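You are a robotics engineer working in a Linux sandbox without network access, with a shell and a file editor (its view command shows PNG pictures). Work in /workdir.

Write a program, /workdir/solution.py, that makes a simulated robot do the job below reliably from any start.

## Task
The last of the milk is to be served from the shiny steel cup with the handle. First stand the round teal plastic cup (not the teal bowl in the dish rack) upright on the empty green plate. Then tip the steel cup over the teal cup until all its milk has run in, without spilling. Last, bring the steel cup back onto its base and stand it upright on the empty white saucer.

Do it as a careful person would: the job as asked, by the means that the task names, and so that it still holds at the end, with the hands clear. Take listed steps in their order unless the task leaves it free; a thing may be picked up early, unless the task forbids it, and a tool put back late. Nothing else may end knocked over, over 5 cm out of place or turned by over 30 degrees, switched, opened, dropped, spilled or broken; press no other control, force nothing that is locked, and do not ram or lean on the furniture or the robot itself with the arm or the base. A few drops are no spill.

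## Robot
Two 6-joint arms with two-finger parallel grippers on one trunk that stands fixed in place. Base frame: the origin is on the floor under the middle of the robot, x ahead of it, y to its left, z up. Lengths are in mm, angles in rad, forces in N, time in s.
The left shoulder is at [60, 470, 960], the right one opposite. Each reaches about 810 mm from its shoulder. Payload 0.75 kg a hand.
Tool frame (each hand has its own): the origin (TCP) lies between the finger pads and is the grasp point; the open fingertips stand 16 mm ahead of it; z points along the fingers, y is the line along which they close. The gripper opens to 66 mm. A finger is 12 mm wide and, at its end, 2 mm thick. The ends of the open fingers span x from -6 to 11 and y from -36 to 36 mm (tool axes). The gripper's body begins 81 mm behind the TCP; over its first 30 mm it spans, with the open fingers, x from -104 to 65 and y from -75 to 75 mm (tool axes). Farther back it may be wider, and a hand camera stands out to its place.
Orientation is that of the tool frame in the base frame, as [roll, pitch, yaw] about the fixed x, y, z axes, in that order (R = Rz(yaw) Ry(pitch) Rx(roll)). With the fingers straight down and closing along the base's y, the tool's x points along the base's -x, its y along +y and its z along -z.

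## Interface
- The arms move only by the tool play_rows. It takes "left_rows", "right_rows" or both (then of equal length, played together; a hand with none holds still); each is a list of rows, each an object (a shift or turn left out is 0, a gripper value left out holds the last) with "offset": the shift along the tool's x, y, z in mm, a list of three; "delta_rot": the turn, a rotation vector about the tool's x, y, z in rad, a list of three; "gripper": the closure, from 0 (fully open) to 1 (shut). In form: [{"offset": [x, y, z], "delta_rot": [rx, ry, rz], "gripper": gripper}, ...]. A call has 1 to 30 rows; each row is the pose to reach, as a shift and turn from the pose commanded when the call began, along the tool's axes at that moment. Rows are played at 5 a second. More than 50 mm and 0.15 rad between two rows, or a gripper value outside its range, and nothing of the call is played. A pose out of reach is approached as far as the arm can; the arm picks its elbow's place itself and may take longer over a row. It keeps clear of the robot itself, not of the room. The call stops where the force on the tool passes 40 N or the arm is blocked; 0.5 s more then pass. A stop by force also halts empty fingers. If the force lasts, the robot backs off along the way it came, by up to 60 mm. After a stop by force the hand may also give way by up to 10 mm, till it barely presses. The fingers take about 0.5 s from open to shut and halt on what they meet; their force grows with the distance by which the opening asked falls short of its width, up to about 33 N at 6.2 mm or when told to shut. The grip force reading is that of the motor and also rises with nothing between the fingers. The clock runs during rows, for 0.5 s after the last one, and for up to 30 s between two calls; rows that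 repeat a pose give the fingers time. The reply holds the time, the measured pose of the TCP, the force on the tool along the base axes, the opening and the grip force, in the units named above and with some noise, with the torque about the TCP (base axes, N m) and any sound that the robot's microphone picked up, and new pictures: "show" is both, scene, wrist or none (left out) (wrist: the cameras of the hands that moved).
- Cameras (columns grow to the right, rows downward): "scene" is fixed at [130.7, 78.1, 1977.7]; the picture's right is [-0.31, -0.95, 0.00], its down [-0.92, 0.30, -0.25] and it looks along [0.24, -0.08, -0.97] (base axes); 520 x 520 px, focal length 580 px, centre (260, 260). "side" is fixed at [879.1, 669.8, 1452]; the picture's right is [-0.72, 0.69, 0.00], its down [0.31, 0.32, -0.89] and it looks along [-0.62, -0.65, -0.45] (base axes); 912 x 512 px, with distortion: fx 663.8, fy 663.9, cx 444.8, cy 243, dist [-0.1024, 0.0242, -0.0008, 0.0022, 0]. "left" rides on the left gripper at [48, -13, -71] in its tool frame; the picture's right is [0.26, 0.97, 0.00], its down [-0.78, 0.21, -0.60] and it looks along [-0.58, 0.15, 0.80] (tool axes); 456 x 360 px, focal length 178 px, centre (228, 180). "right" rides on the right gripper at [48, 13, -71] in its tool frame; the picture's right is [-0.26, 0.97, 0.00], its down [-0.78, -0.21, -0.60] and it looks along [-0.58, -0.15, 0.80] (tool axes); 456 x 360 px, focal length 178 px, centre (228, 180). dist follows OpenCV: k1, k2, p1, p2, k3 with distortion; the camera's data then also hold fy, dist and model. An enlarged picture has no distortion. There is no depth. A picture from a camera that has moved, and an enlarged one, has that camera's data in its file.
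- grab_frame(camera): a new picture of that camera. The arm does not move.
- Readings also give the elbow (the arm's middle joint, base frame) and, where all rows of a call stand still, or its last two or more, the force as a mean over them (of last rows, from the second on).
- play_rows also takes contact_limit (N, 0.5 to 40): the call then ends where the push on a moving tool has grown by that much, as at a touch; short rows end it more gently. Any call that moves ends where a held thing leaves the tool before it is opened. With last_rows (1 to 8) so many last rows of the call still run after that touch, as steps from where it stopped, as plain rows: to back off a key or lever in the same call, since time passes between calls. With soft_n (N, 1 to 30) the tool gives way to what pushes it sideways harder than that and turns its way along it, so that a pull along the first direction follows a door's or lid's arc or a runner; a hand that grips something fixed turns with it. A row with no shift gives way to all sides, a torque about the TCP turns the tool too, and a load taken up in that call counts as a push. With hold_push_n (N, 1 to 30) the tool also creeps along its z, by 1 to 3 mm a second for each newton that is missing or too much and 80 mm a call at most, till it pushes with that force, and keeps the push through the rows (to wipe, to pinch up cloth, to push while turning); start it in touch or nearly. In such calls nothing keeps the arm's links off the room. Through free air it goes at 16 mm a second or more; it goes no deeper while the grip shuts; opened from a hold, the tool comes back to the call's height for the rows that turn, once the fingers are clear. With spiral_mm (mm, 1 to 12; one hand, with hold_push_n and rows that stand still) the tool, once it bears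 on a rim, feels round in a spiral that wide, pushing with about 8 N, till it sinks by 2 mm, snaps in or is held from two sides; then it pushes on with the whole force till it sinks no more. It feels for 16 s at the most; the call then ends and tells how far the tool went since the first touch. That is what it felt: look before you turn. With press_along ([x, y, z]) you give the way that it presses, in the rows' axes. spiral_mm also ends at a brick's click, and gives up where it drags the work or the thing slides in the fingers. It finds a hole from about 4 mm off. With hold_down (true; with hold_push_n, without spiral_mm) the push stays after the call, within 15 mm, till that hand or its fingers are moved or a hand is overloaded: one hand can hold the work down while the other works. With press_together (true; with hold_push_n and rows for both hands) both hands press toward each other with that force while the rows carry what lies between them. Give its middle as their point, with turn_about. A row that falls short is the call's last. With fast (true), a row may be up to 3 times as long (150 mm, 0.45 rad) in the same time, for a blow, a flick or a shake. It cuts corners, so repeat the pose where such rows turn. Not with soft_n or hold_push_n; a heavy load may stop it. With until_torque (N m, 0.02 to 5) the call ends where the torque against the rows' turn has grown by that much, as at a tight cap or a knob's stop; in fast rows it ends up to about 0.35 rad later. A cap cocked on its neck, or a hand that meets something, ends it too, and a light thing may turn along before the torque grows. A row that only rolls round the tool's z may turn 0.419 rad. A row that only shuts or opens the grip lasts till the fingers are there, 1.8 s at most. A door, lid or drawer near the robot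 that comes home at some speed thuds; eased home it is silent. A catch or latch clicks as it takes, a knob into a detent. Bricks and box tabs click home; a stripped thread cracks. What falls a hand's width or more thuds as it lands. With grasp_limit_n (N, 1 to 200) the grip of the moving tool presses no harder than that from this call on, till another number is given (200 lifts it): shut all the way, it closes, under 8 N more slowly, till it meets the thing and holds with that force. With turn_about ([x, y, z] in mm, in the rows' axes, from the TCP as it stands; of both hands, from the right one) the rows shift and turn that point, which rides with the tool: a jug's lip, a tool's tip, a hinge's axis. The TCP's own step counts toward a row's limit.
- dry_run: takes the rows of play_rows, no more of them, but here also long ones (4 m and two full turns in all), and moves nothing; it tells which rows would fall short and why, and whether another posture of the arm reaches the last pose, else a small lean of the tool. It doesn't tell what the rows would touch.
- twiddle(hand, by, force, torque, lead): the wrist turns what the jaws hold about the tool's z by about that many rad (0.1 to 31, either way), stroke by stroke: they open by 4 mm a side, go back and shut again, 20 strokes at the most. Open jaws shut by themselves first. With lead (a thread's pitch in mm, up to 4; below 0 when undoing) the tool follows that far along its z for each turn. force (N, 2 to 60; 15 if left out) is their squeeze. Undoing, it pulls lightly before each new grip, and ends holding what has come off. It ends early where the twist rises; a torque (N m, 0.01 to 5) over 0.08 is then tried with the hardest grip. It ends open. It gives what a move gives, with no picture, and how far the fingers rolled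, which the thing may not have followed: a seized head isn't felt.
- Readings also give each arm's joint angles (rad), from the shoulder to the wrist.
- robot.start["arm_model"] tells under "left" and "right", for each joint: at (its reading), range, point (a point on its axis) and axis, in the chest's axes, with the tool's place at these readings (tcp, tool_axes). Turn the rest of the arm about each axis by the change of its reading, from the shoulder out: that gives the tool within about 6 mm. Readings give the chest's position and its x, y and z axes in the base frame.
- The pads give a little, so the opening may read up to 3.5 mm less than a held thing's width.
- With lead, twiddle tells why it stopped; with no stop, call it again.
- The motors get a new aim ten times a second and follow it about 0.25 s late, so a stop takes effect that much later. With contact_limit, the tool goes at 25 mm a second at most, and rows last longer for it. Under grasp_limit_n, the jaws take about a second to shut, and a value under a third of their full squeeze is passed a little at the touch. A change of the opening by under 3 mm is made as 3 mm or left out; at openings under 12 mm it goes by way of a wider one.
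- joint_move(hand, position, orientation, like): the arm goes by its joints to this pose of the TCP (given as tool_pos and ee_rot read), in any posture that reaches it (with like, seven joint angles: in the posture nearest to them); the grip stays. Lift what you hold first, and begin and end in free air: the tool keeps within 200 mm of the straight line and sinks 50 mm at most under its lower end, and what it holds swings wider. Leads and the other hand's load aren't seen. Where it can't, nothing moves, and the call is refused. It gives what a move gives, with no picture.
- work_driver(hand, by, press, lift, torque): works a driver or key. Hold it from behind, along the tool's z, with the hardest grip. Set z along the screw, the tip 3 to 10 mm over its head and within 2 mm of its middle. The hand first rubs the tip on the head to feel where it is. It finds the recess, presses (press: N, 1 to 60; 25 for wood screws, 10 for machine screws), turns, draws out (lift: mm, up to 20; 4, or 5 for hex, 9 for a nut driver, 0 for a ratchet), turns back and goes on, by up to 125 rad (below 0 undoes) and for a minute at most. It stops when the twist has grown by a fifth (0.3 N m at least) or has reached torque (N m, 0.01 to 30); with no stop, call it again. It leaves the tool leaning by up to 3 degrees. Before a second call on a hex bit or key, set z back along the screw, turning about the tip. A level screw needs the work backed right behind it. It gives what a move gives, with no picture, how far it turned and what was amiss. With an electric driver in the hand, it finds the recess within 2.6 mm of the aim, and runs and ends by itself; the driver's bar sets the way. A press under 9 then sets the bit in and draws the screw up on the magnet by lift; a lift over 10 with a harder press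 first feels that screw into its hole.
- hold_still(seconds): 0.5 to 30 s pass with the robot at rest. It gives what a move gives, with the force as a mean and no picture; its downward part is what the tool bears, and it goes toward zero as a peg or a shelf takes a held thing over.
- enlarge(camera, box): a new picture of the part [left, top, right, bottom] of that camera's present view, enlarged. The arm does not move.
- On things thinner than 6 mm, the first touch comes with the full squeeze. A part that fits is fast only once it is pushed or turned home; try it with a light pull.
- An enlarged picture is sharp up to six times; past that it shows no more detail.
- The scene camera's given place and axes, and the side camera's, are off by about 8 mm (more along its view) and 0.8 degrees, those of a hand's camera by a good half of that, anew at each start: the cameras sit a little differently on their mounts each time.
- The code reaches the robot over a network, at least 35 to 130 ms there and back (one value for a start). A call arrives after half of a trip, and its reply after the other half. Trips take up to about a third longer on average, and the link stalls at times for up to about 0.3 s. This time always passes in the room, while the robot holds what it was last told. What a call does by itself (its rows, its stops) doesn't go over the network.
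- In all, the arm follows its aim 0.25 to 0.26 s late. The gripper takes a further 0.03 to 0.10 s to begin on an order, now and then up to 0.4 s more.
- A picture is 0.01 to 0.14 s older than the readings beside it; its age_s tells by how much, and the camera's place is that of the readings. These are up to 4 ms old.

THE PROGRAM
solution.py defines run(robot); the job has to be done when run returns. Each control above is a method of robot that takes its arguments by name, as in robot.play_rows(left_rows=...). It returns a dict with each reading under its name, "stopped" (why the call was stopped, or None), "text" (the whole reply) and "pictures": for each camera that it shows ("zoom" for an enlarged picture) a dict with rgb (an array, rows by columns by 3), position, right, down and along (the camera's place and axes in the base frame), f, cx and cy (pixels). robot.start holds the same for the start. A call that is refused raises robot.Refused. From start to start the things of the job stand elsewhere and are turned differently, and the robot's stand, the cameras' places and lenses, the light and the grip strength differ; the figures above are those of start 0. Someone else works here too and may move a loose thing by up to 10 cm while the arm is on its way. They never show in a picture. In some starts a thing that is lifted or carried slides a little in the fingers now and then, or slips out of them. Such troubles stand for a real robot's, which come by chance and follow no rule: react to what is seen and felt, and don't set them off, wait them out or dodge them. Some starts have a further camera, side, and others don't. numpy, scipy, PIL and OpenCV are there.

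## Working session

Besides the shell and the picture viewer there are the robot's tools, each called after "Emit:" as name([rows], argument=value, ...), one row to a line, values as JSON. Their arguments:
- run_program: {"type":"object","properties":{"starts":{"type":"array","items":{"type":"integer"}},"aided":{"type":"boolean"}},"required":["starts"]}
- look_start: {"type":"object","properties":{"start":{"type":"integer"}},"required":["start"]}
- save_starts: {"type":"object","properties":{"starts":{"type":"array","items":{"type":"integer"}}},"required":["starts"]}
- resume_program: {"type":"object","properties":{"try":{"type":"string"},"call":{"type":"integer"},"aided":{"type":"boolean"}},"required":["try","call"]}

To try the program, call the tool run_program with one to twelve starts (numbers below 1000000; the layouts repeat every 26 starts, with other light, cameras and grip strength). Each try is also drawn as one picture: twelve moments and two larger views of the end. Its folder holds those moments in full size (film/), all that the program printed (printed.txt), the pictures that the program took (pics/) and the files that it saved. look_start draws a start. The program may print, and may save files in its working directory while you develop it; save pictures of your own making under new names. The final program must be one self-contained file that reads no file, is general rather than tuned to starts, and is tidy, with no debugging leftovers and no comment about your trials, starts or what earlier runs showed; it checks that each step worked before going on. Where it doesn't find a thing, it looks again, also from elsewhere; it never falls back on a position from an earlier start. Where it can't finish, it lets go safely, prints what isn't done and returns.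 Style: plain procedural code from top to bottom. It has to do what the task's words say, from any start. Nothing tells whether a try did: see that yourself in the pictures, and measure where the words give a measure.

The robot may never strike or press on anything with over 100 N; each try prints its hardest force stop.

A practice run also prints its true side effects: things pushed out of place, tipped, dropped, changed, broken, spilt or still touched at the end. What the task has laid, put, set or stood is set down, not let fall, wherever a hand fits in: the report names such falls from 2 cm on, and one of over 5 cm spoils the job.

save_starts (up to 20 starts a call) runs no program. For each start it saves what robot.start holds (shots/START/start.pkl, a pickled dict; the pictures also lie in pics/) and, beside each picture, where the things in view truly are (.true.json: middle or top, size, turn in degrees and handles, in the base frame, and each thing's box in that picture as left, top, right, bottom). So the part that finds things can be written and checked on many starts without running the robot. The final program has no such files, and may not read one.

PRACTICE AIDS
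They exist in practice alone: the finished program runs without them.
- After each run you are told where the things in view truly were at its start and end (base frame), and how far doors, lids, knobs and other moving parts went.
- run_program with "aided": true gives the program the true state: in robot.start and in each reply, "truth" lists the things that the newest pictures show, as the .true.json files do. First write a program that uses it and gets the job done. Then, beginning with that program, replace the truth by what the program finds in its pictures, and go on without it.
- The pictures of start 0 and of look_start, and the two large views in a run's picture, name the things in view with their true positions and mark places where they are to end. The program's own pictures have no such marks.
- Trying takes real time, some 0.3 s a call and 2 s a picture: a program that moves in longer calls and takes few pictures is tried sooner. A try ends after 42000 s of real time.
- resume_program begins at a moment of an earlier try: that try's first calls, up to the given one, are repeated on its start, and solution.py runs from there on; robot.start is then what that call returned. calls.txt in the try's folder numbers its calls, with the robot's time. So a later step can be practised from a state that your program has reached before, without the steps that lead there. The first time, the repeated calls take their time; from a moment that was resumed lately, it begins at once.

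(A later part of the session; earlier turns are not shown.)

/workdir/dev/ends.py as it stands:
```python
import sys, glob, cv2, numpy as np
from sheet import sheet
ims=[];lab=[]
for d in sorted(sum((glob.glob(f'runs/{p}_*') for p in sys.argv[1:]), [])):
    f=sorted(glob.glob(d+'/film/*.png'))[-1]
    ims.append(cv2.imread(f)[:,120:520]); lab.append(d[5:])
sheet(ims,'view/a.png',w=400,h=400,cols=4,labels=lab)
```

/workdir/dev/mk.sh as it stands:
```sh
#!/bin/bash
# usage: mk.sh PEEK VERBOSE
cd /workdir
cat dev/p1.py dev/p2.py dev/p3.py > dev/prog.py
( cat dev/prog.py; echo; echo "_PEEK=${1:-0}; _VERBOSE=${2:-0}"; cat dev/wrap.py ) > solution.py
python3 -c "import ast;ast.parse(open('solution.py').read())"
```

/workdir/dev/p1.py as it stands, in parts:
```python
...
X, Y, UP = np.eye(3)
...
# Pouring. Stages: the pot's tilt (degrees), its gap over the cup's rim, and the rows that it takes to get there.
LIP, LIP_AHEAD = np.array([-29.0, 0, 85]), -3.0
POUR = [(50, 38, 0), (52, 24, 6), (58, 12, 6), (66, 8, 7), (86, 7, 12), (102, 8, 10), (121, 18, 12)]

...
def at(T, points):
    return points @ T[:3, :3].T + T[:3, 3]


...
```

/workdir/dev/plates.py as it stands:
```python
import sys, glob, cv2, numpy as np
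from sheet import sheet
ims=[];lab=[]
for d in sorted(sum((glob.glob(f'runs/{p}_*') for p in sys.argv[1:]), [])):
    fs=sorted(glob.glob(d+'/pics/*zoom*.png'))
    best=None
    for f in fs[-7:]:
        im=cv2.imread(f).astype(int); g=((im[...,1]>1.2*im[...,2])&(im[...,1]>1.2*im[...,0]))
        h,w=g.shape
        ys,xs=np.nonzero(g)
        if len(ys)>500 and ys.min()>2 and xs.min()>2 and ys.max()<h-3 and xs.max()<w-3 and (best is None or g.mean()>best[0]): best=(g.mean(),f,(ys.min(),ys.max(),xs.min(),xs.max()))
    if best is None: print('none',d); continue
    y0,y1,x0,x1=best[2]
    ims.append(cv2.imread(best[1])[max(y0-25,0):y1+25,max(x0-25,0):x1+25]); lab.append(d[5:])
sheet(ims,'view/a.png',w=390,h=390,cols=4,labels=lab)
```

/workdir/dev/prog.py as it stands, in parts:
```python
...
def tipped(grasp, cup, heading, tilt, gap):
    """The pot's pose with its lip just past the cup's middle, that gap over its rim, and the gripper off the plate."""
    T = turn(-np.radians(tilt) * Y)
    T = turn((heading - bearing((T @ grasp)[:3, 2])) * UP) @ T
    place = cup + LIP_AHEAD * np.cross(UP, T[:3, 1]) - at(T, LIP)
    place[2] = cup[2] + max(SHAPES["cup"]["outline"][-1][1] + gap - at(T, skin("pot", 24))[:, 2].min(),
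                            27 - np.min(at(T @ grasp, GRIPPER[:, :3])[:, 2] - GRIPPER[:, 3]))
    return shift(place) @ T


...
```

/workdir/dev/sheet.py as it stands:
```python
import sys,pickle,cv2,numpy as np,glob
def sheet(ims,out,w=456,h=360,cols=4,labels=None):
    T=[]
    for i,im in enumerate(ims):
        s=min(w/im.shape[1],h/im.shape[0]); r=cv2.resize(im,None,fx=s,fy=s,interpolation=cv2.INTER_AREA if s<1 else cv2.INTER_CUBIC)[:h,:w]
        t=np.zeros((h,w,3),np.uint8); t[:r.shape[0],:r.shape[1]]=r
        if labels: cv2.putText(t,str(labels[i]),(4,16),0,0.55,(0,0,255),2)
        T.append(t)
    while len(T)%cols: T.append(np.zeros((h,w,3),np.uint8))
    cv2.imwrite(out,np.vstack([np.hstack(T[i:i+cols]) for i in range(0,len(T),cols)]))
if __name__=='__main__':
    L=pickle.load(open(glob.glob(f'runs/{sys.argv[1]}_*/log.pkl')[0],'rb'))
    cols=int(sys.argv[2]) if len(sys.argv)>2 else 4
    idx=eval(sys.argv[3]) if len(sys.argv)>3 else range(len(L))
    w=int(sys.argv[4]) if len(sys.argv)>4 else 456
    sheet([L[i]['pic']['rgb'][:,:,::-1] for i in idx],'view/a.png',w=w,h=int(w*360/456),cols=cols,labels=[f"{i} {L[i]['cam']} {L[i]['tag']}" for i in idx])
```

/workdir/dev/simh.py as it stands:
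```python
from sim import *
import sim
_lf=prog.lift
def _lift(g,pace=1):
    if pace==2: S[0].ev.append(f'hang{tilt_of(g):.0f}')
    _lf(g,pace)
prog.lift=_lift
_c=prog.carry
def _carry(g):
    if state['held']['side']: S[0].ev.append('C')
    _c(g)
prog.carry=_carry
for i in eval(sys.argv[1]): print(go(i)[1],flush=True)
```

```bash
cd /workdir && export OMP_NUM_THREADS=1 PYTHONPATH=$PYTHONPATH:dev && python3 - <<'E'
p=open('dev/p1.py').read()
p=p.replace("LIP, LIP_AHEAD = np.array([-29.0, 0, 85]), -3.0\n","LIP = np.array([-29.0, 0, 85])\n")
open('dev/p1.py','w').write(p)
p=open('dev/p3.py').read()
p=p.replace("    place = cup + LIP_AHEAD * np.cross(UP, T[:3, 1]) - at(T, LIP)\n","    place = cup - at(T, LIP)\n")
p=p.replace("The pot's pose with its lip just past the cup's middle, that gap over its rim, and the gripper off the plate.","The pot's pose with its lip over the cup's middle, that gap over its rim, and the gripper off the plate.")
open('dev/p3.py','w').write(p)
E
bash dev/mk.sh 0 0; cp dev/prog.py solution.py; cp dev/prog.py dev/prog_c13.py; for i in 1 2 3; do cp dev/p$i.py dev/p${i}_c13.py; done
diff dev/prog_c12.py solution.py; awk 'length>120' solution.py | wc -l; python3 -m pyflakes solution.py 2>&1 | head; md5sum solution.py; timeout 500 python3 dev/simh.py "range(0,26,5)" 2>&1 | tail -12
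```

```text
76c76
< LIP, LIP_AHEAD = np.array([-29.0, 0, 85]), 6.0
---
> LIP = np.array([-29.0, 0, 85])
938c938
<     """The pot's pose with its lip just past the cup's middle, that gap over its rim, and the gripper off the plate."""
---
>     """The pot's pose with its lip over the cup's middle, that gap over its rim, and the gripper off the plate."""
941c941
<     place = cup + LIP_AHEAD * np.cross(UP, T[:3, 1]) - at(T, LIP)
---
>     place = cup - at(T, LIP)
0
python3.13: No module named pyflakes
fe0ac2c8195459d581c9824e7ed92ed8  solution.py
 0 225s cpu 6 tilt 121 opp 56 bur 360 cloth 82 near [47, 52, 26] slack 0.16@4 <p71 e84 w63> r:cup <p49 e54 w63 rel56 d595> l:potH pull2(2,84) <p19 e103 w45 rel140 d595> l:potH C hang50 C hang50 DONE
 5 215s cpu 6 tilt 121 opp 45 bur 435 cloth 111 near [24, 78, 26] slack -0.04@4 <p71 e73 w60> r:cup <p28 e46 w38 rel-58 d688> l:potH pull44(44,-84) <p19 e77 w49 rel-146 d674> l:potH C hang50 C hang50 DONE
10 246s cpu 9 tilt 121 opp 53 bur 404 cloth 999 near [105, 26] slack -0.11@4 <p71 e62 w74> r:cup <p19 e93 w15 rel99 d640> r:potH C hang50 [the right arm does not reach the white saucer] C hang50(2,12) <p19 e88 w64 rel-150 d605> l:potH C hang50 DONE
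15 184s cpu 4 tilt 121 opp 58 bur 376 cloth 999 near [120, 29] slack -0.05@4 <p49 e61 w45> r:cup <p19 e96 w52 rel-147 d604> l:potH C hang50 C hang50 DONE
20 216s cpu 6 tilt 121 opp 49 bur 450 cloth 999 near [54, 26] slack -0.03@4 <p71 e65 w65> r:cup <p44 e49 w53 rel106 d645> l:pot(47,96) <p19 e75 w24 rel111 d695> r:potH C hang50 C hang50 DONE
25 325s cpu 13 tilt 121 opp 49 bur 444 cloth 999 near [98, 28] slack -0.03@4 <p58 e58 w59> r:cup <p36 e49 w34 rel-78 d698> r:potH pull2(2,-48) <p19 e78 w24 rel-126 d698> r:potH C hang50 [the right arm does not reach the white saucer] C hang50(90,-48) <p49 e52 w51 rel-76 d644> l:potH pull1(1,-48) <p19 e91 w33 rel-124 d645> l:potH C hang50 DONE
```

Emit:
run_program(starts=[260012,260013,260014,260015,260016,260017,260018,260019,260020,260021,260022,260023])

```text
start 260012: the program ran to its end; ended at 368 s after 229 calls; force stops 0; side effects: none; picture: runs/088_start260012/film.png
truly, at the start (base frame, mm): plastic cup middle [598.0, -138.0, 925.0], turned -163.0 degrees; bread plate middle [354.0, -82.0, 911.0], turned 108.0 degrees; milk pot middle [513.0, 103.0, 942.0], turned 162.0 degrees; saucer middle [307.0, 143.0, 911.0], turned -10.0 degrees; strawberry middle [625.0, 463.0, 917.0], turned -91.0 degrees; wiping cloth middle [564.0, 300.0, 901.0], its own corners [[516.0, 401.0, 901.0], [514.0, 202.0, 901.0], [519.0, 200.0, 903.0], [517.0, 399.0, 904.0]], 53% lying open; pestle middle [620.0, 630.0, 970.0], turned -90.0 degrees; fruit dish middle [640.0, 460.0, 921.0], turned -90.0 degrees; strawberry middle [657.0, 460.0, 920.0], turned -90.0 degrees
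truly, at the end (base frame, mm): plastic cup middle [356.0, -83.0, 934.0], turned -141.0 degrees; bread plate middle [354.0, -82.0, 911.0], turned 108.0 degrees; milk pot middle [309.0, 157.0, 951.0], turned -92.0 degrees; saucer middle [307.0, 143.0, 911.0], turned -10.0 degrees; strawberry middle [625.0, 463.0, 917.0], turned -91.0 degrees; wiping cloth middle [564.0, 300.0, 901.0], its own corners [[516.0, 401.0, 901.0], [514.0, 202.0, 901.0], [519.0, 200.0, 903.0], [517.0, 399.0, 904.0]], 53% lying open; pestle middle [620.0, 630.0, 970.0], turned -90.0 degrees; fruit dish middle [640.0, 460.0, 921.0], turned -90.0 degrees; strawberry middle [657.0, 460.0, 920.0], turned -90.0 degrees
truly, parts that move: cutlery unit top drawer slides from 0 (shut) to 576 (open) mm: 0 at the start, 0 to 0 on the way, 0 at the end; blender dial turns from 0 (shut) to 120 (open) degrees: 0 at the start, 0 to 0 on the way, 0 at the end
Trying again, because the teal cup is not where it was
Done: the milk is in the teal cup on the green plate, and the steel cup stands on the saucer.

start 260013: the program ran to its end; ended at 382 s after 252 calls; force stops 0; side effects: none; picture: runs/088_start260013/film.png
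truly, at the start (base frame, mm): plastic cup middle [461.0, -168.0, 925.0], turned 151.0 degrees; bread plate middle [413.0, 23.0, 911.0], turned 10.0 degrees; milk pot middle [675.0, 179.0, 942.0], turned 165.0 degrees; saucer middle [422.0, 232.0, 911.0], turned -172.0 degrees
truly, at the end (base frame, mm): plastic cup middle [413.0, 25.0, 934.0], turned -173.0 degrees; bread plate middle [413.0, 23.0, 911.0], turned 10.0 degrees; milk pot middle [405.0, 235.0, 951.0], turned -26.0 degrees; saucer middle [422.0, 232.0, 911.0], turned -172.0 degrees; wiping cloth middle [614.0, 400.0, 901.0], its own corners [[566.0, 501.0, 901.0], [564.0, 303.0, 901.0], [569.0, 300.0, 903.0], [567.0, 499.0, 904.0]], 53% lying open
truly, parts that move: blender dial turns from 0 (shut) to 120 (open) degrees: 0 at the start, 0 to 0 on the way, 0 at the end; cutlery unit top drawer slides from 0 (shut) to 576 (open) mm: 0 at the start, 0 to 0 on the way, 0 at the end
Trying again, because the teal cup is not where it was
Done: the milk is in the teal cup on the green plate, and the steel cup stands on the saucer.

start 260014: the program ran to its end; ended at 244 s after 165 calls; force stops 0; side effects: none; picture: runs/088_start260014/film.png
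truly, at the start (base frame, mm): plastic cup middle [536.0, -124.0, 925.0], turned 157.0 degrees; bread plate middle [351.0, -10.0, 911.0], turned -84.0 degrees; milk pot middle [546.0, 83.0, 942.0], turned -113.0 degrees; saucer middle [341.0, 324.0, 911.0], turned 177.0 degrees; balm tin middle [445.0, 116.0, 1589.0], turned -90.0 degrees; balm tin middle [485.0, 67.0, 1589.0], turned -90.0 degrees
truly, at the end (base frame, mm): plastic cup middle [350.0, -10.0, 934.0], turned -172.0 degrees; bread plate middle [351.0, -10.0, 911.0], turned -84.0 degrees; milk pot middle [327.0, 323.0, 953.0], turned -38.0 degrees; saucer middle [342.0, 322.0, 911.0], turned 178.0 degrees; wiping cloth middle [564.0, 450.0, 901.0], its own corners [[516.0, 551.0, 901.0], [514.0, 353.0, 901.0], [519.0, 350.0, 903.0], [517.0, 549.0, 904.0]], 53% lying open; milk jug middle [657.0, 440.0, 960.0], turned 0.0 degrees; strawberry middle [625.0, 614.0, 917.0], turned -91.0 degrees; fruit dish middle [640.0, 610.0, 921.0], turned -90.0 degrees
Done: the milk is in the teal cup on the green plate, and the steel cup stands on the saucer.

start 260015: the program ran to its end; ended at 243 s after 161 calls; force stops 0; side effects: none; picture: runs/088_start260015/film.png
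truly, at the start (base frame, mm): plastic cup middle [615.0, -86.0, 925.0], turned 89.0 degrees; bread plate middle [343.0, -60.0, 911.0], turned -5.0 degrees; milk pot middle [533.0, 119.0, 942.0], turned -3.0 degrees; saucer middle [323.0, 237.0, 911.0], turned -94.0 degrees; wiping cloth middle [564.0, 350.0, 901.0], its own corners [[516.0, 451.0, 901.0], [514.0, 253.0, 901.0], [519.0, 250.0, 903.0], [517.0, 449.0, 904.0]], 53% lying open; strawberry middle [625.0, 514.0, 917.0], turned -91.0 degrees; fruit dish middle [640.0, 510.0, 921.0], turned -90.0 degrees; strawberry middle [657.0, 510.0, 920.0], turned -90.0 degrees; pestle middle [620.0, 680.0, 970.0], turned -90.0 degrees; milk jug middle [657.0, 340.0, 960.0], turned 0.0 degrees
truly, at the end (base frame, mm): plastic cup middle [344.0, -58.0, 934.0], turned 122.0 degrees; bread plate middle [343.0, -60.0, 911.0], turned -5.0 degrees; milk pot middle [310.0, 241.0, 951.0], turned -36.0 degrees; saucer middle [323.0, 237.0, 911.0], turned -94.0 degrees; wiping cloth middle [564.0, 350.0, 901.0], its own corners [[516.0, 451.0, 901.0], [514.0, 253.0, 901.0], [519.0, 250.0, 903.0], [517.0, 449.0, 904.0]], 53% lying open; strawberry middle [625.0, 514.0, 917.0], turned -91.0 degrees; fruit dish middle [640.0, 510.0, 921.0], turned -90.0 degrees; strawberry middle [657.0, 510.0, 920.0], turned -90.0 degrees; pestle middle [620.0, 680.0, 970.0], turned -90.0 degrees; milk jug middle [657.0, 340.0, 960.0], turned 0.0 degrees
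Done: the milk is in the teal cup on the green plate, and the steel cup stands on the saucer.

start 260016: the program ran to its end; ended at 344 s after 220 calls; force stops 0; side effects: none; picture: runs/088_start260016/film.png
truly, at the start (base frame, mm): plastic cup middle [630.0, -390.0, 925.0], turned -14.0 degrees; bread plate middle [365.0, -331.0, 911.0], turned -134.0 degrees; milk pot middle [624.0, -140.0, 942.0], turned 167.0 degrees; saucer middle [337.0, 54.0, 911.0], turned -50.0 degrees; pestle middle [620.0, 480.0, 970.0], turned -90.0 degrees; dried chilli middle [560.0, 630.0, 906.0], turned -90.0 degrees; balm tin middle [445.0, -184.0, 1589.0], turned -90.0 degrees; dried chilli middle [595.0, 629.0, 904.0], turned -80.0 degrees; balm tin middle [485.0, -233.0, 1589.0], turned -90.0 degrees
truly, at the end (base frame, mm): plastic cup middle [365.0, -332.0, 934.0], turned 2.0 degrees; bread plate middle [365.0, -331.0, 911.0], turned -134.0 degrees; milk pot middle [345.0, 39.0, 951.0], turned 111.0 degrees; saucer middle [337.0, 54.0, 911.0], turned -51.0 degrees; pestle middle [620.0, 480.0, 970.0], turned -90.0 degrees; dried chilli middle [560.0, 630.0, 906.0], turned -90.0 degrees; dried chilli middle [595.0, 629.0, 904.0], turned -80.0 degrees; strawberry middle [625.0, 313.0, 917.0], turned -91.0 degrees
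Done: the milk is in the teal cup on the green plate, and the steel cup stands on the saucer.

start 260017: the program ran to its end; ended at 295 s after 177 calls; force stops 0; side effects: none; picture: runs/088_start260017/film.png
truly, at the start (base frame, mm): plastic cup middle [614.0, -181.0, 925.0], turned -131.0 degrees; bread plate middle [346.0, -210.0, 911.0], turned 61.0 degrees; milk pot middle [592.0, -13.0, 942.0], turned -6.0 degrees; saucer middle [320.0, 173.0, 911.0], turned -90.0 degrees; pestle middle [620.0, 580.0, 970.0], turned -90.0 degrees; strawberry middle [625.0, 413.0, 917.0], turned -91.0 degrees; fruit dish middle [640.0, 410.0, 921.0], turned -90.0 degrees; wiping cloth middle [564.0, 250.0, 901.0], its own corners [[516.0, 351.0, 901.0], [514.0, 152.0, 901.0], [519.0, 150.0, 903.0], [517.0, 349.0, 904.0]], 53% lying open
truly, at the end (base frame, mm): plastic cup middle [349.0, -210.0, 934.0], turned -111.0 degrees; bread plate middle [346.0, -210.0, 911.0], turned 61.0 degrees; milk pot middle [305.0, 172.0, 951.0], turned 23.0 degrees; saucer middle [320.0, 173.0, 911.0], turned -90.0 degrees; pestle middle [620.0, 580.0, 970.0], turned -90.0 degrees; strawberry middle [625.0, 413.0, 917.0], turned -91.0 degrees; fruit dish middle [640.0, 410.0, 921.0], turned -90.0 degrees; wiping cloth middle [564.0, 250.0, 901.0], its own corners [[516.0, 351.0, 901.0], [514.0, 152.0, 901.0], [519.0, 150.0, 903.0], [517.0, 349.0, 904.0]], 53% lying open; strawberry middle [657.0, 410.0, 920.0], turned -90.0 degrees
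truly, parts that move: cutlery unit top drawer slides from 0 (shut) to 576 (open) mm: 0 at the start, 0 to 0 on the way, 0 at the end
Trying again, because the steel cup is not where it was
Trying again, because the steel cup is not where it was
Done: the milk is in the teal cup on the green plate, and the steel cup stands on the saucer.

start 260018: the program ran to its end; ended at 253 s after 157 calls; force stops 0; side effects: none; picture: runs/088_start260018/film.png
truly, at the start (base frame, mm): plastic cup middle [597.0, -234.0, 925.0], turned -13.0 degrees; bread plate middle [371.0, -68.0, 911.0], turned -12.0 degrees; milk pot middle [607.0, 130.0, 942.0], turned 41.0 degrees; saucer middle [368.0, 294.0, 911.0], turned 12.0 degrees; wiping cloth middle [564.0, 350.0, 901.0], its own corners [[516.0, 451.0, 901.0], [514.0, 253.0, 901.0], [519.0, 250.0, 903.0], [517.0, 449.0, 904.0]], 53% lying open; strawberry middle [625.0, 514.0, 917.0], turned -91.0 degrees; fruit dish middle [640.0, 510.0, 921.0], turned -90.0 degrees; strawberry middle [657.0, 510.0, 920.0], turned -90.0 degrees; pestle middle [620.0, 680.0, 970.0], turned -90.0 degrees; milk jug middle [657.0, 340.0, 960.0], turned 0.0 degrees
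truly, at the end (base frame, mm): plastic cup middle [377.0, -65.0, 934.0], turned 17.0 degrees; bread plate middle [371.0, -68.0, 911.0], turned -12.0 degrees; milk pot middle [350.0, 286.0, 951.0], turned -3.0 degrees; saucer middle [368.0, 294.0, 911.0], turned 12.0 degrees; wiping cloth middle [564.0, 350.0, 901.0], its own corners [[516.0, 451.0, 901.0], [514.0, 253.0, 901.0], [519.0, 250.0, 903.0], [517.0, 449.0, 904.0]], 53% lying open; strawberry middle [625.0, 514.0, 917.0], turned -91.0 degrees; fruit dish middle [640.0, 510.0, 921.0], turned -90.0 degrees; strawberry middle [657.0, 510.0, 920.0], turned -90.0 degrees; pestle middle [620.0, 680.0, 970.0], turned -90.0 degrees; milk jug middle [657.0, 340.0, 960.0], turned 0.0 degrees
truly, parts that move: blender dial turns from 0 (shut) to 120 (open) degrees: 0 at the start, 0 to 0 on the way, 0 at the end; cutlery unit top drawer slides from 0 (shut) to 576 (open) mm: 0 at the start, 0 to 0 on the way, 0 at the end
Done: the milk is in the teal cup on the green plate, and the steel cup stands on the saucer.

start 260019: the program ran to its end; ended at 492 s after 309 calls; force stops 0; side effects: none; picture: runs/088_start260019/film.png
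truly, at the start (base frame, mm): plastic cup middle [634.0, -245.0, 925.0], turned -63.0 degrees; bread plate middle [347.0, -233.0, 911.0], turned 104.0 degrees; milk pot middle [586.0, 36.0, 942.0], turned 153.0 degrees; saucer middle [382.0, 184.0, 911.0], turned -163.0 degrees; pestle middle [620.0, 580.0, 970.0], turned -90.0 degrees; strawberry middle [625.0, 413.0, 917.0], turned -91.0 degrees; balm tin middle [445.0, -84.0, 1589.0], turned -90.0 degrees; fruit dish middle [640.0, 410.0, 921.0], turned -90.0 degrees; balm tin middle [485.0, -133.0, 1589.0], turned -90.0 degrees
truly, at the end (base frame, mm): plastic cup middle [349.0, -238.0, 934.0], turned -52.0 degrees; bread plate middle [347.0, -233.0, 911.0], turned 104.0 degrees; milk pot middle [367.0, 182.0, 951.0], turned -3.0 degrees; saucer middle [382.0, 184.0, 911.0], turned -163.0 degrees; pestle middle [620.0, 580.0, 970.0], turned -90.0 degrees; strawberry middle [625.0, 413.0, 917.0], turned -91.0 degrees; fruit dish middle [640.0, 410.0, 921.0], turned -90.0 degrees; wiping cloth middle [564.0, 250.0, 901.0], its own corners [[516.0, 351.0, 901.0], [514.0, 152.0, 901.0], [519.0, 150.0, 903.0], [517.0, 349.0, 904.0]], 53% lying open
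truly, parts that move: blender dial turns from 0 (shut) to 120 (open) degrees: 0 at the start, 0 to 0 on the way, 0 at the end
Trying again, because the right arm does not reach the white saucer
Done: the milk is in the teal cup on the green plate, and the steel cup stands on the saucer.

start 260020: the program ran to its end; ended at 327 s after 201 calls; force stops 0; side effects: none; picture: runs/088_start260020/film.png
truly, at the start (base frame, mm): plastic cup middle [567.0, -185.0, 925.0], turned -131.0 degrees; bread plate middle [345.0, -194.0, 911.0], turned -105.0 degrees; milk pot middle [554.0, 61.0, 942.0], turned -115.0 degrees; saucer middle [329.0, 118.0, 911.0], turned -151.0 degrees; pestle middle [620.0, 580.0, 970.0], turned -90.0 degrees; strawberry middle [625.0, 414.0, 917.0], turned -91.0 degrees; fruit dish middle [640.0, 410.0, 921.0], turned -90.0 degrees
truly, at the end (base frame, mm): plastic cup middle [347.0, -196.0, 934.0], turned -116.0 degrees; bread plate middle [345.0, -194.0, 911.0], turned -105.0 degrees; milk pot middle [313.0, 115.0, 951.0], turned 21.0 degrees; saucer middle [329.0, 118.0, 911.0], turned -151.0 degrees; pestle middle [620.0, 580.0, 970.0], turned -90.0 degrees; strawberry middle [625.0, 414.0, 917.0], turned -91.0 degrees; fruit dish middle [640.0, 410.0, 921.0], turned -90.0 degrees; wiping cloth middle [564.0, 250.0, 901.0], its own corners [[516.0, 351.0, 901.0], [514.0, 153.0, 901.0], [519.0, 150.0, 903.0], [517.0, 349.0, 904.0]], 53% lying open; strawberry middle [657.0, 410.0, 920.0], turned -90.0 degrees
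truly, parts that move: blender dial turns from 0 (shut) to 120 (open) degrees: 0 at the start, 0 to 0 on the way, 0 at the end
Trying again, because the teal cup is not where it was
Done: the milk is in the teal cup on the green plate, and the steel cup stands on the saucer.

start 260021: the program ran to its end; ended at 495 s after 345 calls; force stops 0; side effects: none; picture: runs/088_start260021/film.png
truly, at the start (base frame, mm): plastic cup middle [570.0, -224.0, 925.0], turned 50.0 degrees; bread plate middle [344.0, -278.0, 911.0], turned -51.0 degrees; milk pot middle [559.0, -52.0, 942.0], turned -143.0 degrees; saucer middle [327.0, 196.0, 911.0], turned -17.0 degrees; pestle middle [620.0, 580.0, 970.0], turned -90.0 degrees; strawberry middle [625.0, 413.0, 917.0], turned -91.0 degrees; fruit dish middle [640.0, 410.0, 921.0], turned -90.0 degrees
truly, at the end (base frame, mm): plastic cup middle [347.0, -267.0, 934.0], turned 55.0 degrees; bread plate middle [344.0, -278.0, 911.0], turned -51.0 degrees; milk pot middle [309.0, 196.0, 951.0], turned -16.0 degrees; saucer middle [327.0, 196.0, 911.0], turned -17.0 degrees; pestle middle [620.0, 580.0, 970.0], turned -90.0 degrees; strawberry middle [625.0, 413.0, 917.0], turned -91.0 degrees; fruit dish middle [640.0, 410.0, 921.0], turned -90.0 degrees; wiping cloth middle [564.0, 250.0, 901.0], its own corners [[516.0, 351.0, 901.0], [514.0, 152.0, 901.0], [519.0, 150.0, 903.0], [517.0, 349.0, 904.0]], 53% lying open; strawberry middle [657.0, 410.0, 920.0], turned -90.0 degrees
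Trying again, because the right arm does not reach the white saucer
Trying again, because the steel cup still hangs on the finger
Done: the milk is in the teal cup on the green plate, and the steel cup stands on the saucer.

start 260022: the program ran to its end; ended at 435 s after 302 calls; force stops 0; side effects: none; picture: runs/088_start260022/film.png
truly, at the start (base frame, mm): plastic cup middle [642.0, -126.0, 925.0], turned -164.0 degrees; bread plate middle [440.0, -105.0, 911.0], turned 30.0 degrees; milk pot middle [597.0, 123.0, 942.0], turned -127.0 degrees; saucer middle [327.0, 133.0, 911.0], turned 171.0 degrees; wiping cloth middle [564.0, 350.0, 901.0], its own corners [[516.0, 451.0, 901.0], [514.0, 253.0, 901.0], [519.0, 250.0, 903.0], [517.0, 449.0, 904.0]], 53% lying open; strawberry middle [625.0, 514.0, 917.0], turned -91.0 degrees; fruit dish middle [640.0, 510.0, 921.0], turned -90.0 degrees; pestle middle [620.0, 680.0, 970.0], turned -90.0 degrees; strawberry middle [657.0, 510.0, 920.0], turned -90.0 degrees; milk jug middle [657.0, 340.0, 960.0], turned 0.0 degrees
truly, at the end (base frame, mm): plastic cup middle [443.0, -109.0, 934.0], turned -149.0 degrees; bread plate middle [440.0, -105.0, 911.0], turned 30.0 degrees; milk pot middle [334.0, 124.0, 951.0], turned 108.0 degrees; saucer middle [327.0, 133.0, 911.0], turned 171.0 degrees; wiping cloth middle [564.0, 350.0, 901.0], its own corners [[516.0, 451.0, 901.0], [514.0, 253.0, 901.0], [519.0, 250.0, 903.0], [517.0, 449.0, 904.0]], 53% lying open; strawberry middle [625.0, 514.0, 917.0], turned -91.0 degrees; fruit dish middle [640.0, 510.0, 921.0], turned -90.0 degrees; pestle middle [620.0, 680.0, 970.0], turned -90.0 degrees; strawberry middle [657.0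, 510.0, 920.0], turned -90.0 degrees; milk jug middle [657.0, 340.0, 960.0], turned 0.0 degrees
truly, parts that move: blender dial turns from 0 (shut) to 120 (open) degrees: 0 at the start, 0 to 0 on the way, 0 at the end
Trying again, because the steel cup stands too far away to be lifted
Done: the milk is in the teal cup on the green plate, and the steel cup stands on the saucer.

start 260023: the program ran to its end; ended at 863 s after 541 calls; force stops 3, the hardest at 40 N; side effects: none; picture: runs/088_start260023/film.png
truly, at the start (base frame, mm): plastic cup middle [607.0, -231.0, 925.0], turned -178.0 degrees; bread plate middle [398.0, -133.0, 911.0], turned -3.0 degrees; milk pot middle [587.0, 43.0, 942.0], turned -1.0 degrees; saucer middle [356.0, 215.0, 911.0], turned 172.0 degrees
truly, at the end (base frame, mm): plastic cup middle [412.0, -131.0, 934.0], turned -147.0 degrees; bread plate middle [398.0, -133.0, 911.0], turned -3.0 degrees; milk pot middle [345.0, 223.0, 951.0], turned -16.0 degrees; saucer middle [356.0, 215.0, 911.0], turned 172.0 degrees; wiping cloth middle [614.0, 300.0, 901.0], its own corners [[566.0, 401.0, 901.0], [564.0, 203.0, 901.0], [569.0, 200.0, 903.0], [567.0, 399.0, 904.0]], 53% lying open; strawberry middle [675.0, 464.0, 917.0], turned -91.0 degrees
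Trying again, because the steel cup is not seen in the hand
Trying again, because the left arm was stopped: stopped in row 3 (left hand): the force on the tool passed its limit at 40 N (the readings are from after the stop); the commanded pose is now the measured one
Trying again, because the steel cup stands too far away to be lifted
Trying again, because the right arm does not reach the white saucer
Trying again, because the left arm does not reach
Done: the milk is in the teal cup on the green plate, and the steel cup stands on the saucer.
```

```bash
cd /workdir && md5sum solution.py dev/prog_c13.py && ls runs | tail -14 && export OMP_NUM_THREADS=1 PYTHONPATH=$PYTHONPATH:dev && python3 dev/ends.py 088; cp view/a.png view/b.png; python3 dev/plates.py 088
```

```text
fe0ac2c8195459d581c9824e7ed92ed8  solution.py
fe0ac2c8195459d581c9824e7ed92ed8  dev/prog_c13.py
087_start260002
087_start260006
088_start260012
088_start260013
088_start260014
088_start260015
088_start260016
088_start260017
088_start260018
088_start260019
088_start260020
088_start260021
088_start260022
088_start260023
```

View /workdir/view/b.png

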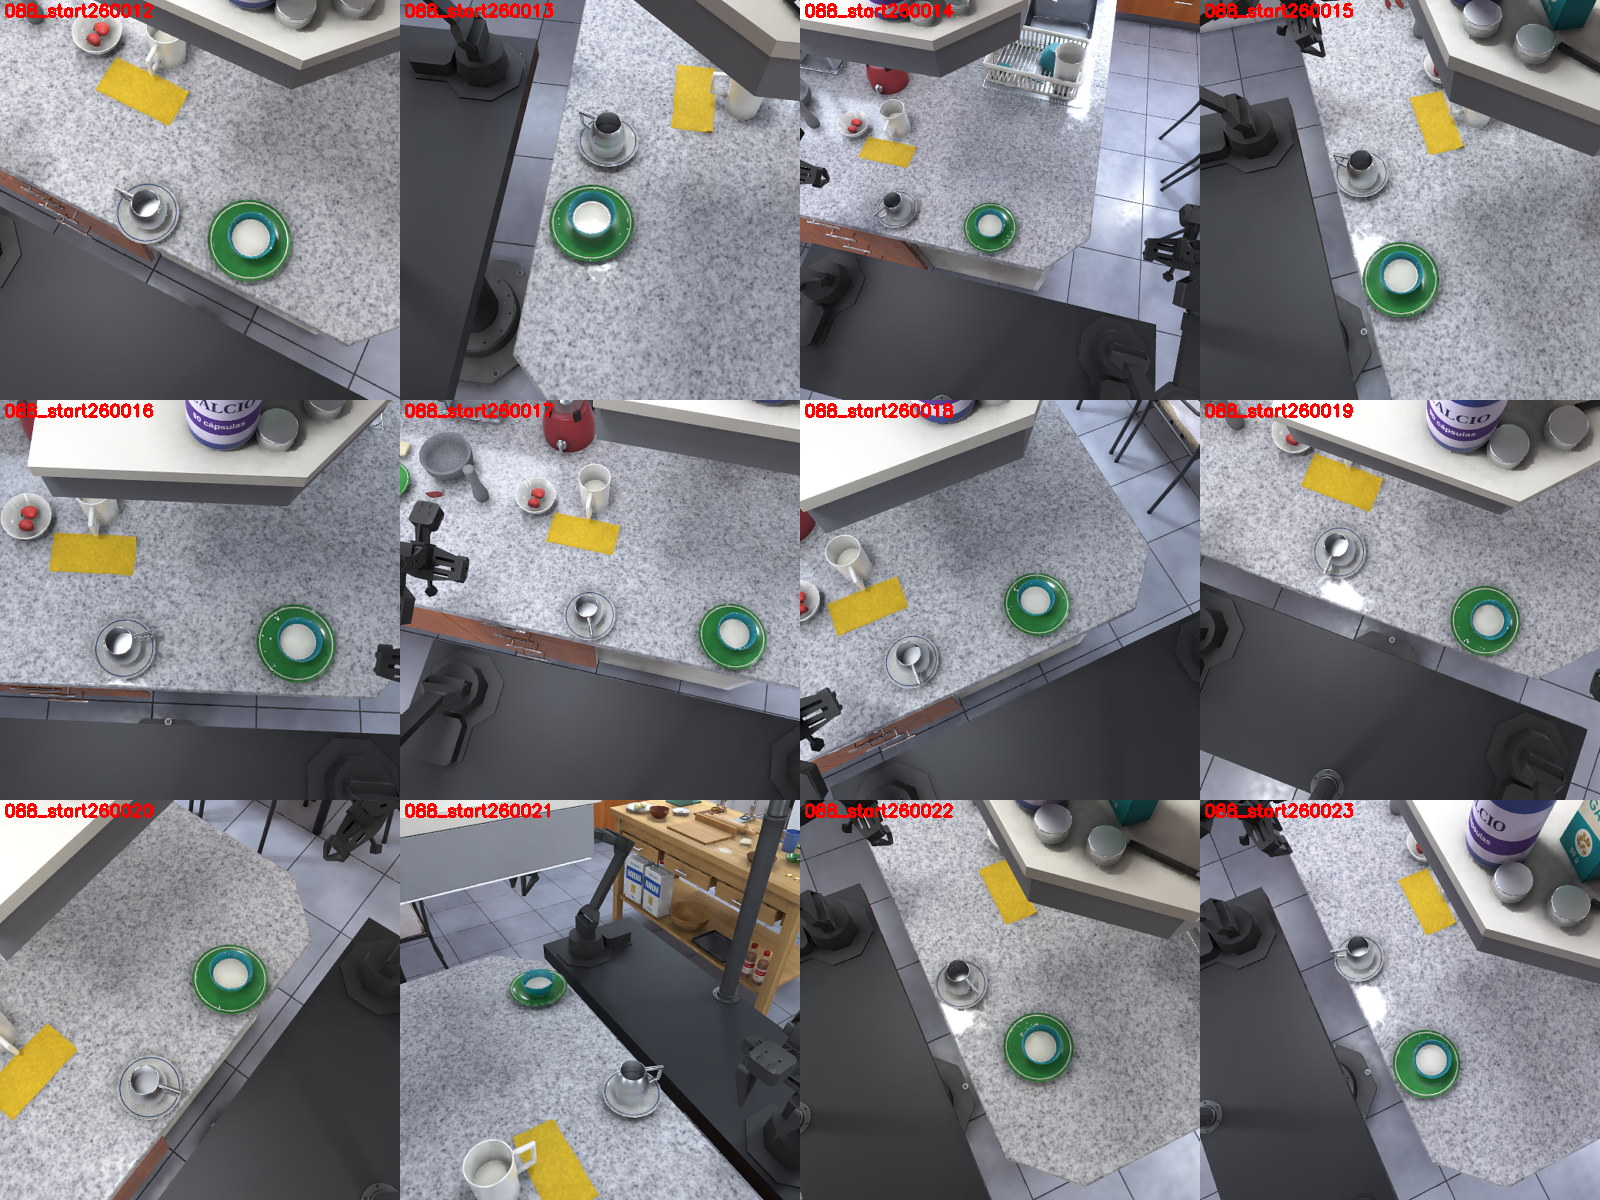

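View /workdir/view/a.png

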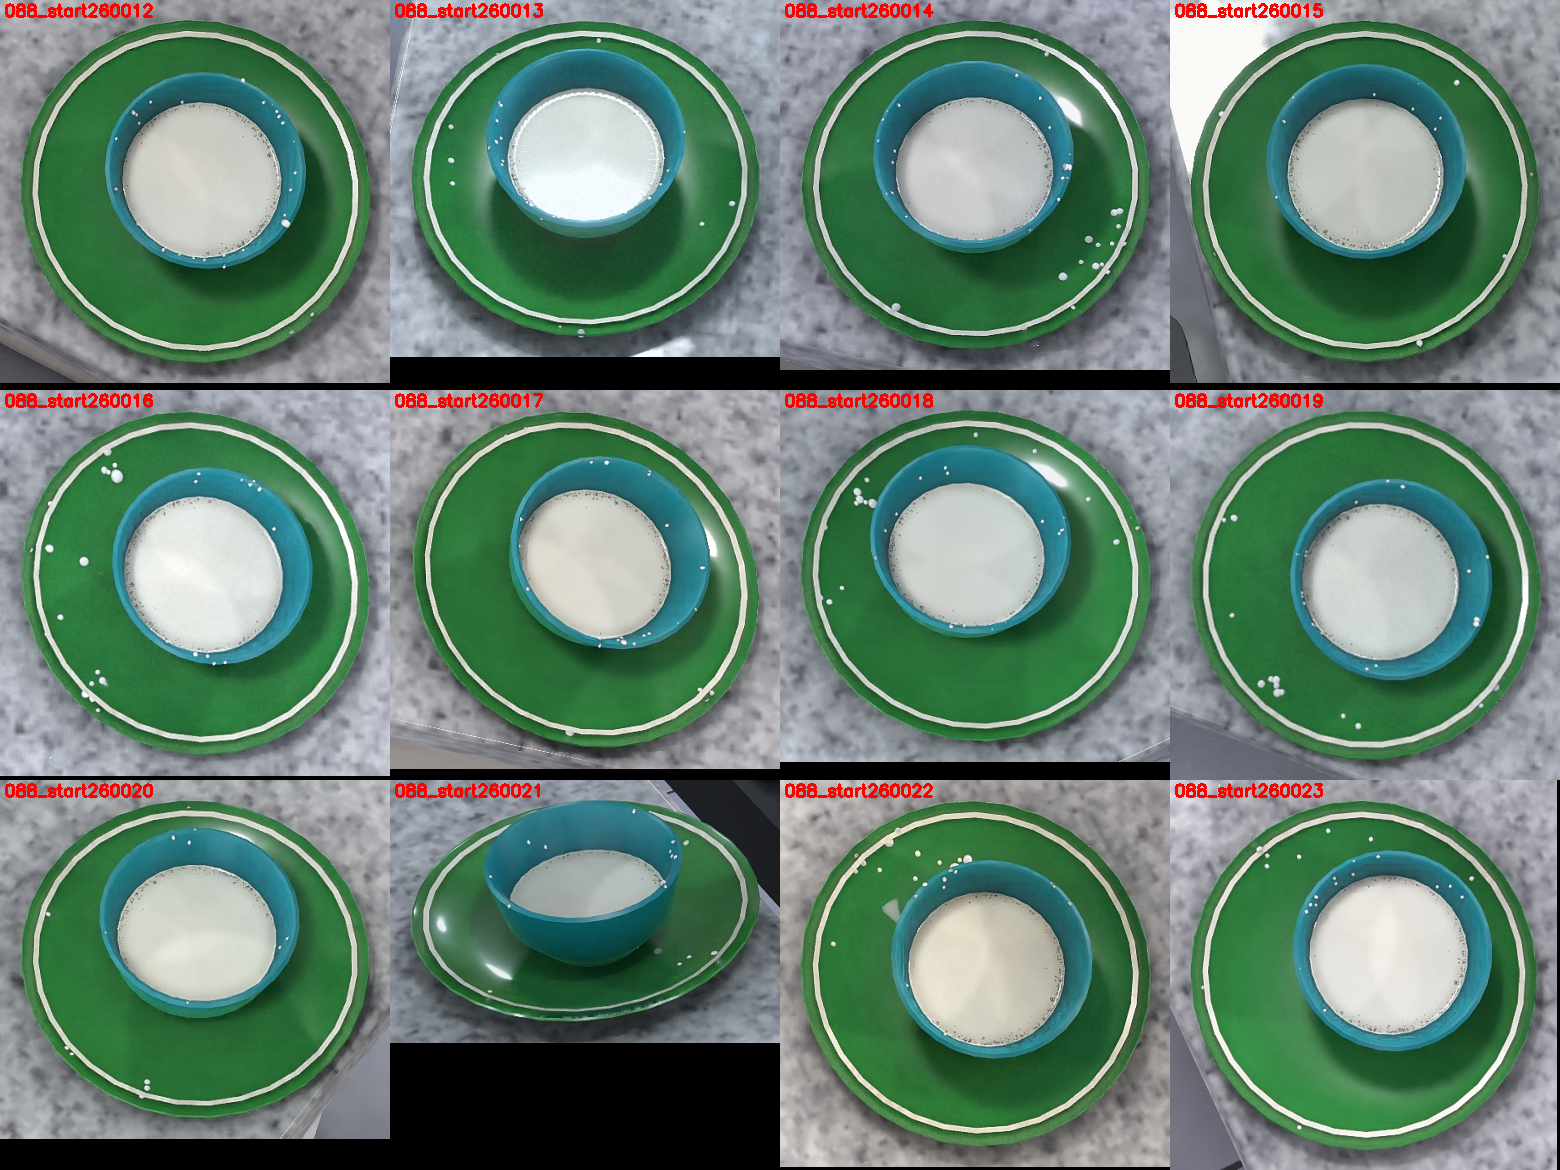

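View /workdir/runs/088_start260023/film.png

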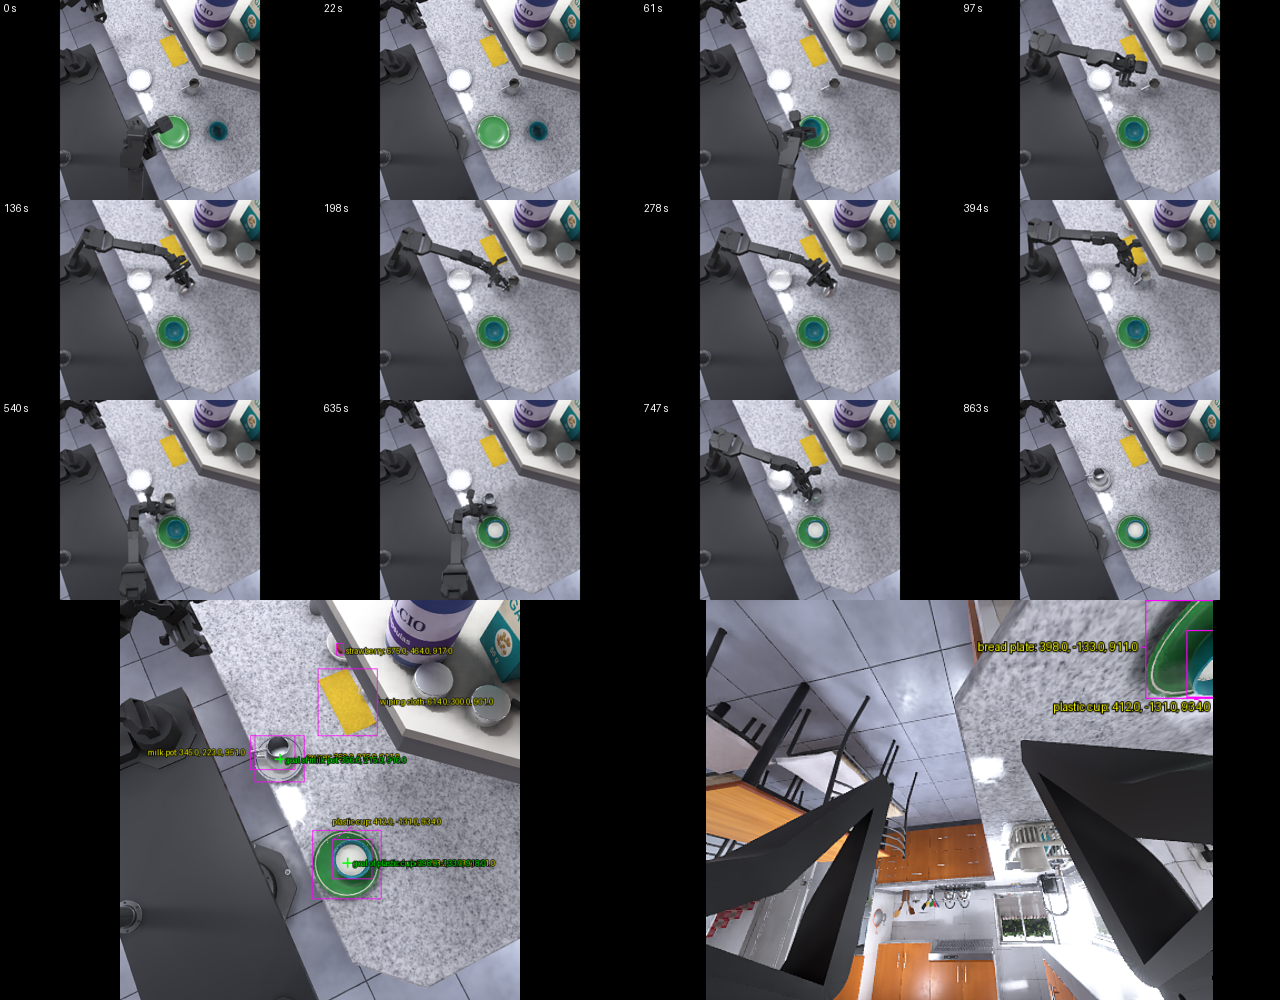

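```bash
cd /workdir && ls runs/088_start260023 runs/088_start260023/film; ls runs/088_start260023/pics | grep png | wc -l; cut -c1-110 runs/088_start260023/calls.txt | head -20; grep -n -i "stop" runs/088_start260023/calls.txt | cut -c1-250; cat dev/pp.py
```

```text
runs/088_start260023:
calls.txt
film
film.png
pics
printed.txt
solution.py

runs/088_start260023/film:
00_0s.png
01_22s.png
02_61s.png
03_97s.png
04_136s.png
05_198s.png
06_278s.png
07_394s.png
08_540s.png
09_635s.png
10_747s.png
11_863s.png
133
1 3.2 s play_rows
2 3.3 s enlarge
3 5.5 s play_rows
4 5.6 s enlarge
5 7.5 s play_rows
6 7.6 s enlarge
7 9.8 s play_rows
8 9.9 s enlarge
9 10.0 s grab_frame
10 10.8 s enlarge
11 14.9 s play_rows
12 14.9 s enlarge
13 19.4 s play_rows
14 19.5 s enlarge
15 20.0 s grab_frame
16 20.7 s enlarge
17 21.2 s grab_frame
18 21.8 s enlarge
19 22.2 s grab_frame
20 22.9 s enlarge
import sys, glob, cv2
from sheet import sheet
d=glob.glob(f'runs/*{sys.argv[1]}')[-1]; lo,hi=int(sys.argv[2]),int(sys.argv[3])
fs=[f for f in sorted(glob.glob(d+'/pics/*.png')) if lo<=int(f.split('/')[-1][:3])<=hi]
w=int(sys.argv[5]) if len(sys.argv)>5 else 300
sheet([cv2.imread(f) for f in fs],'view/a.png',w=w,h=int(w*0.82),cols=int(sys.argv[4]) if len(sys.argv)>4 else 5,labels=[f.split('/')[-1][:-4] for f in fs])
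```

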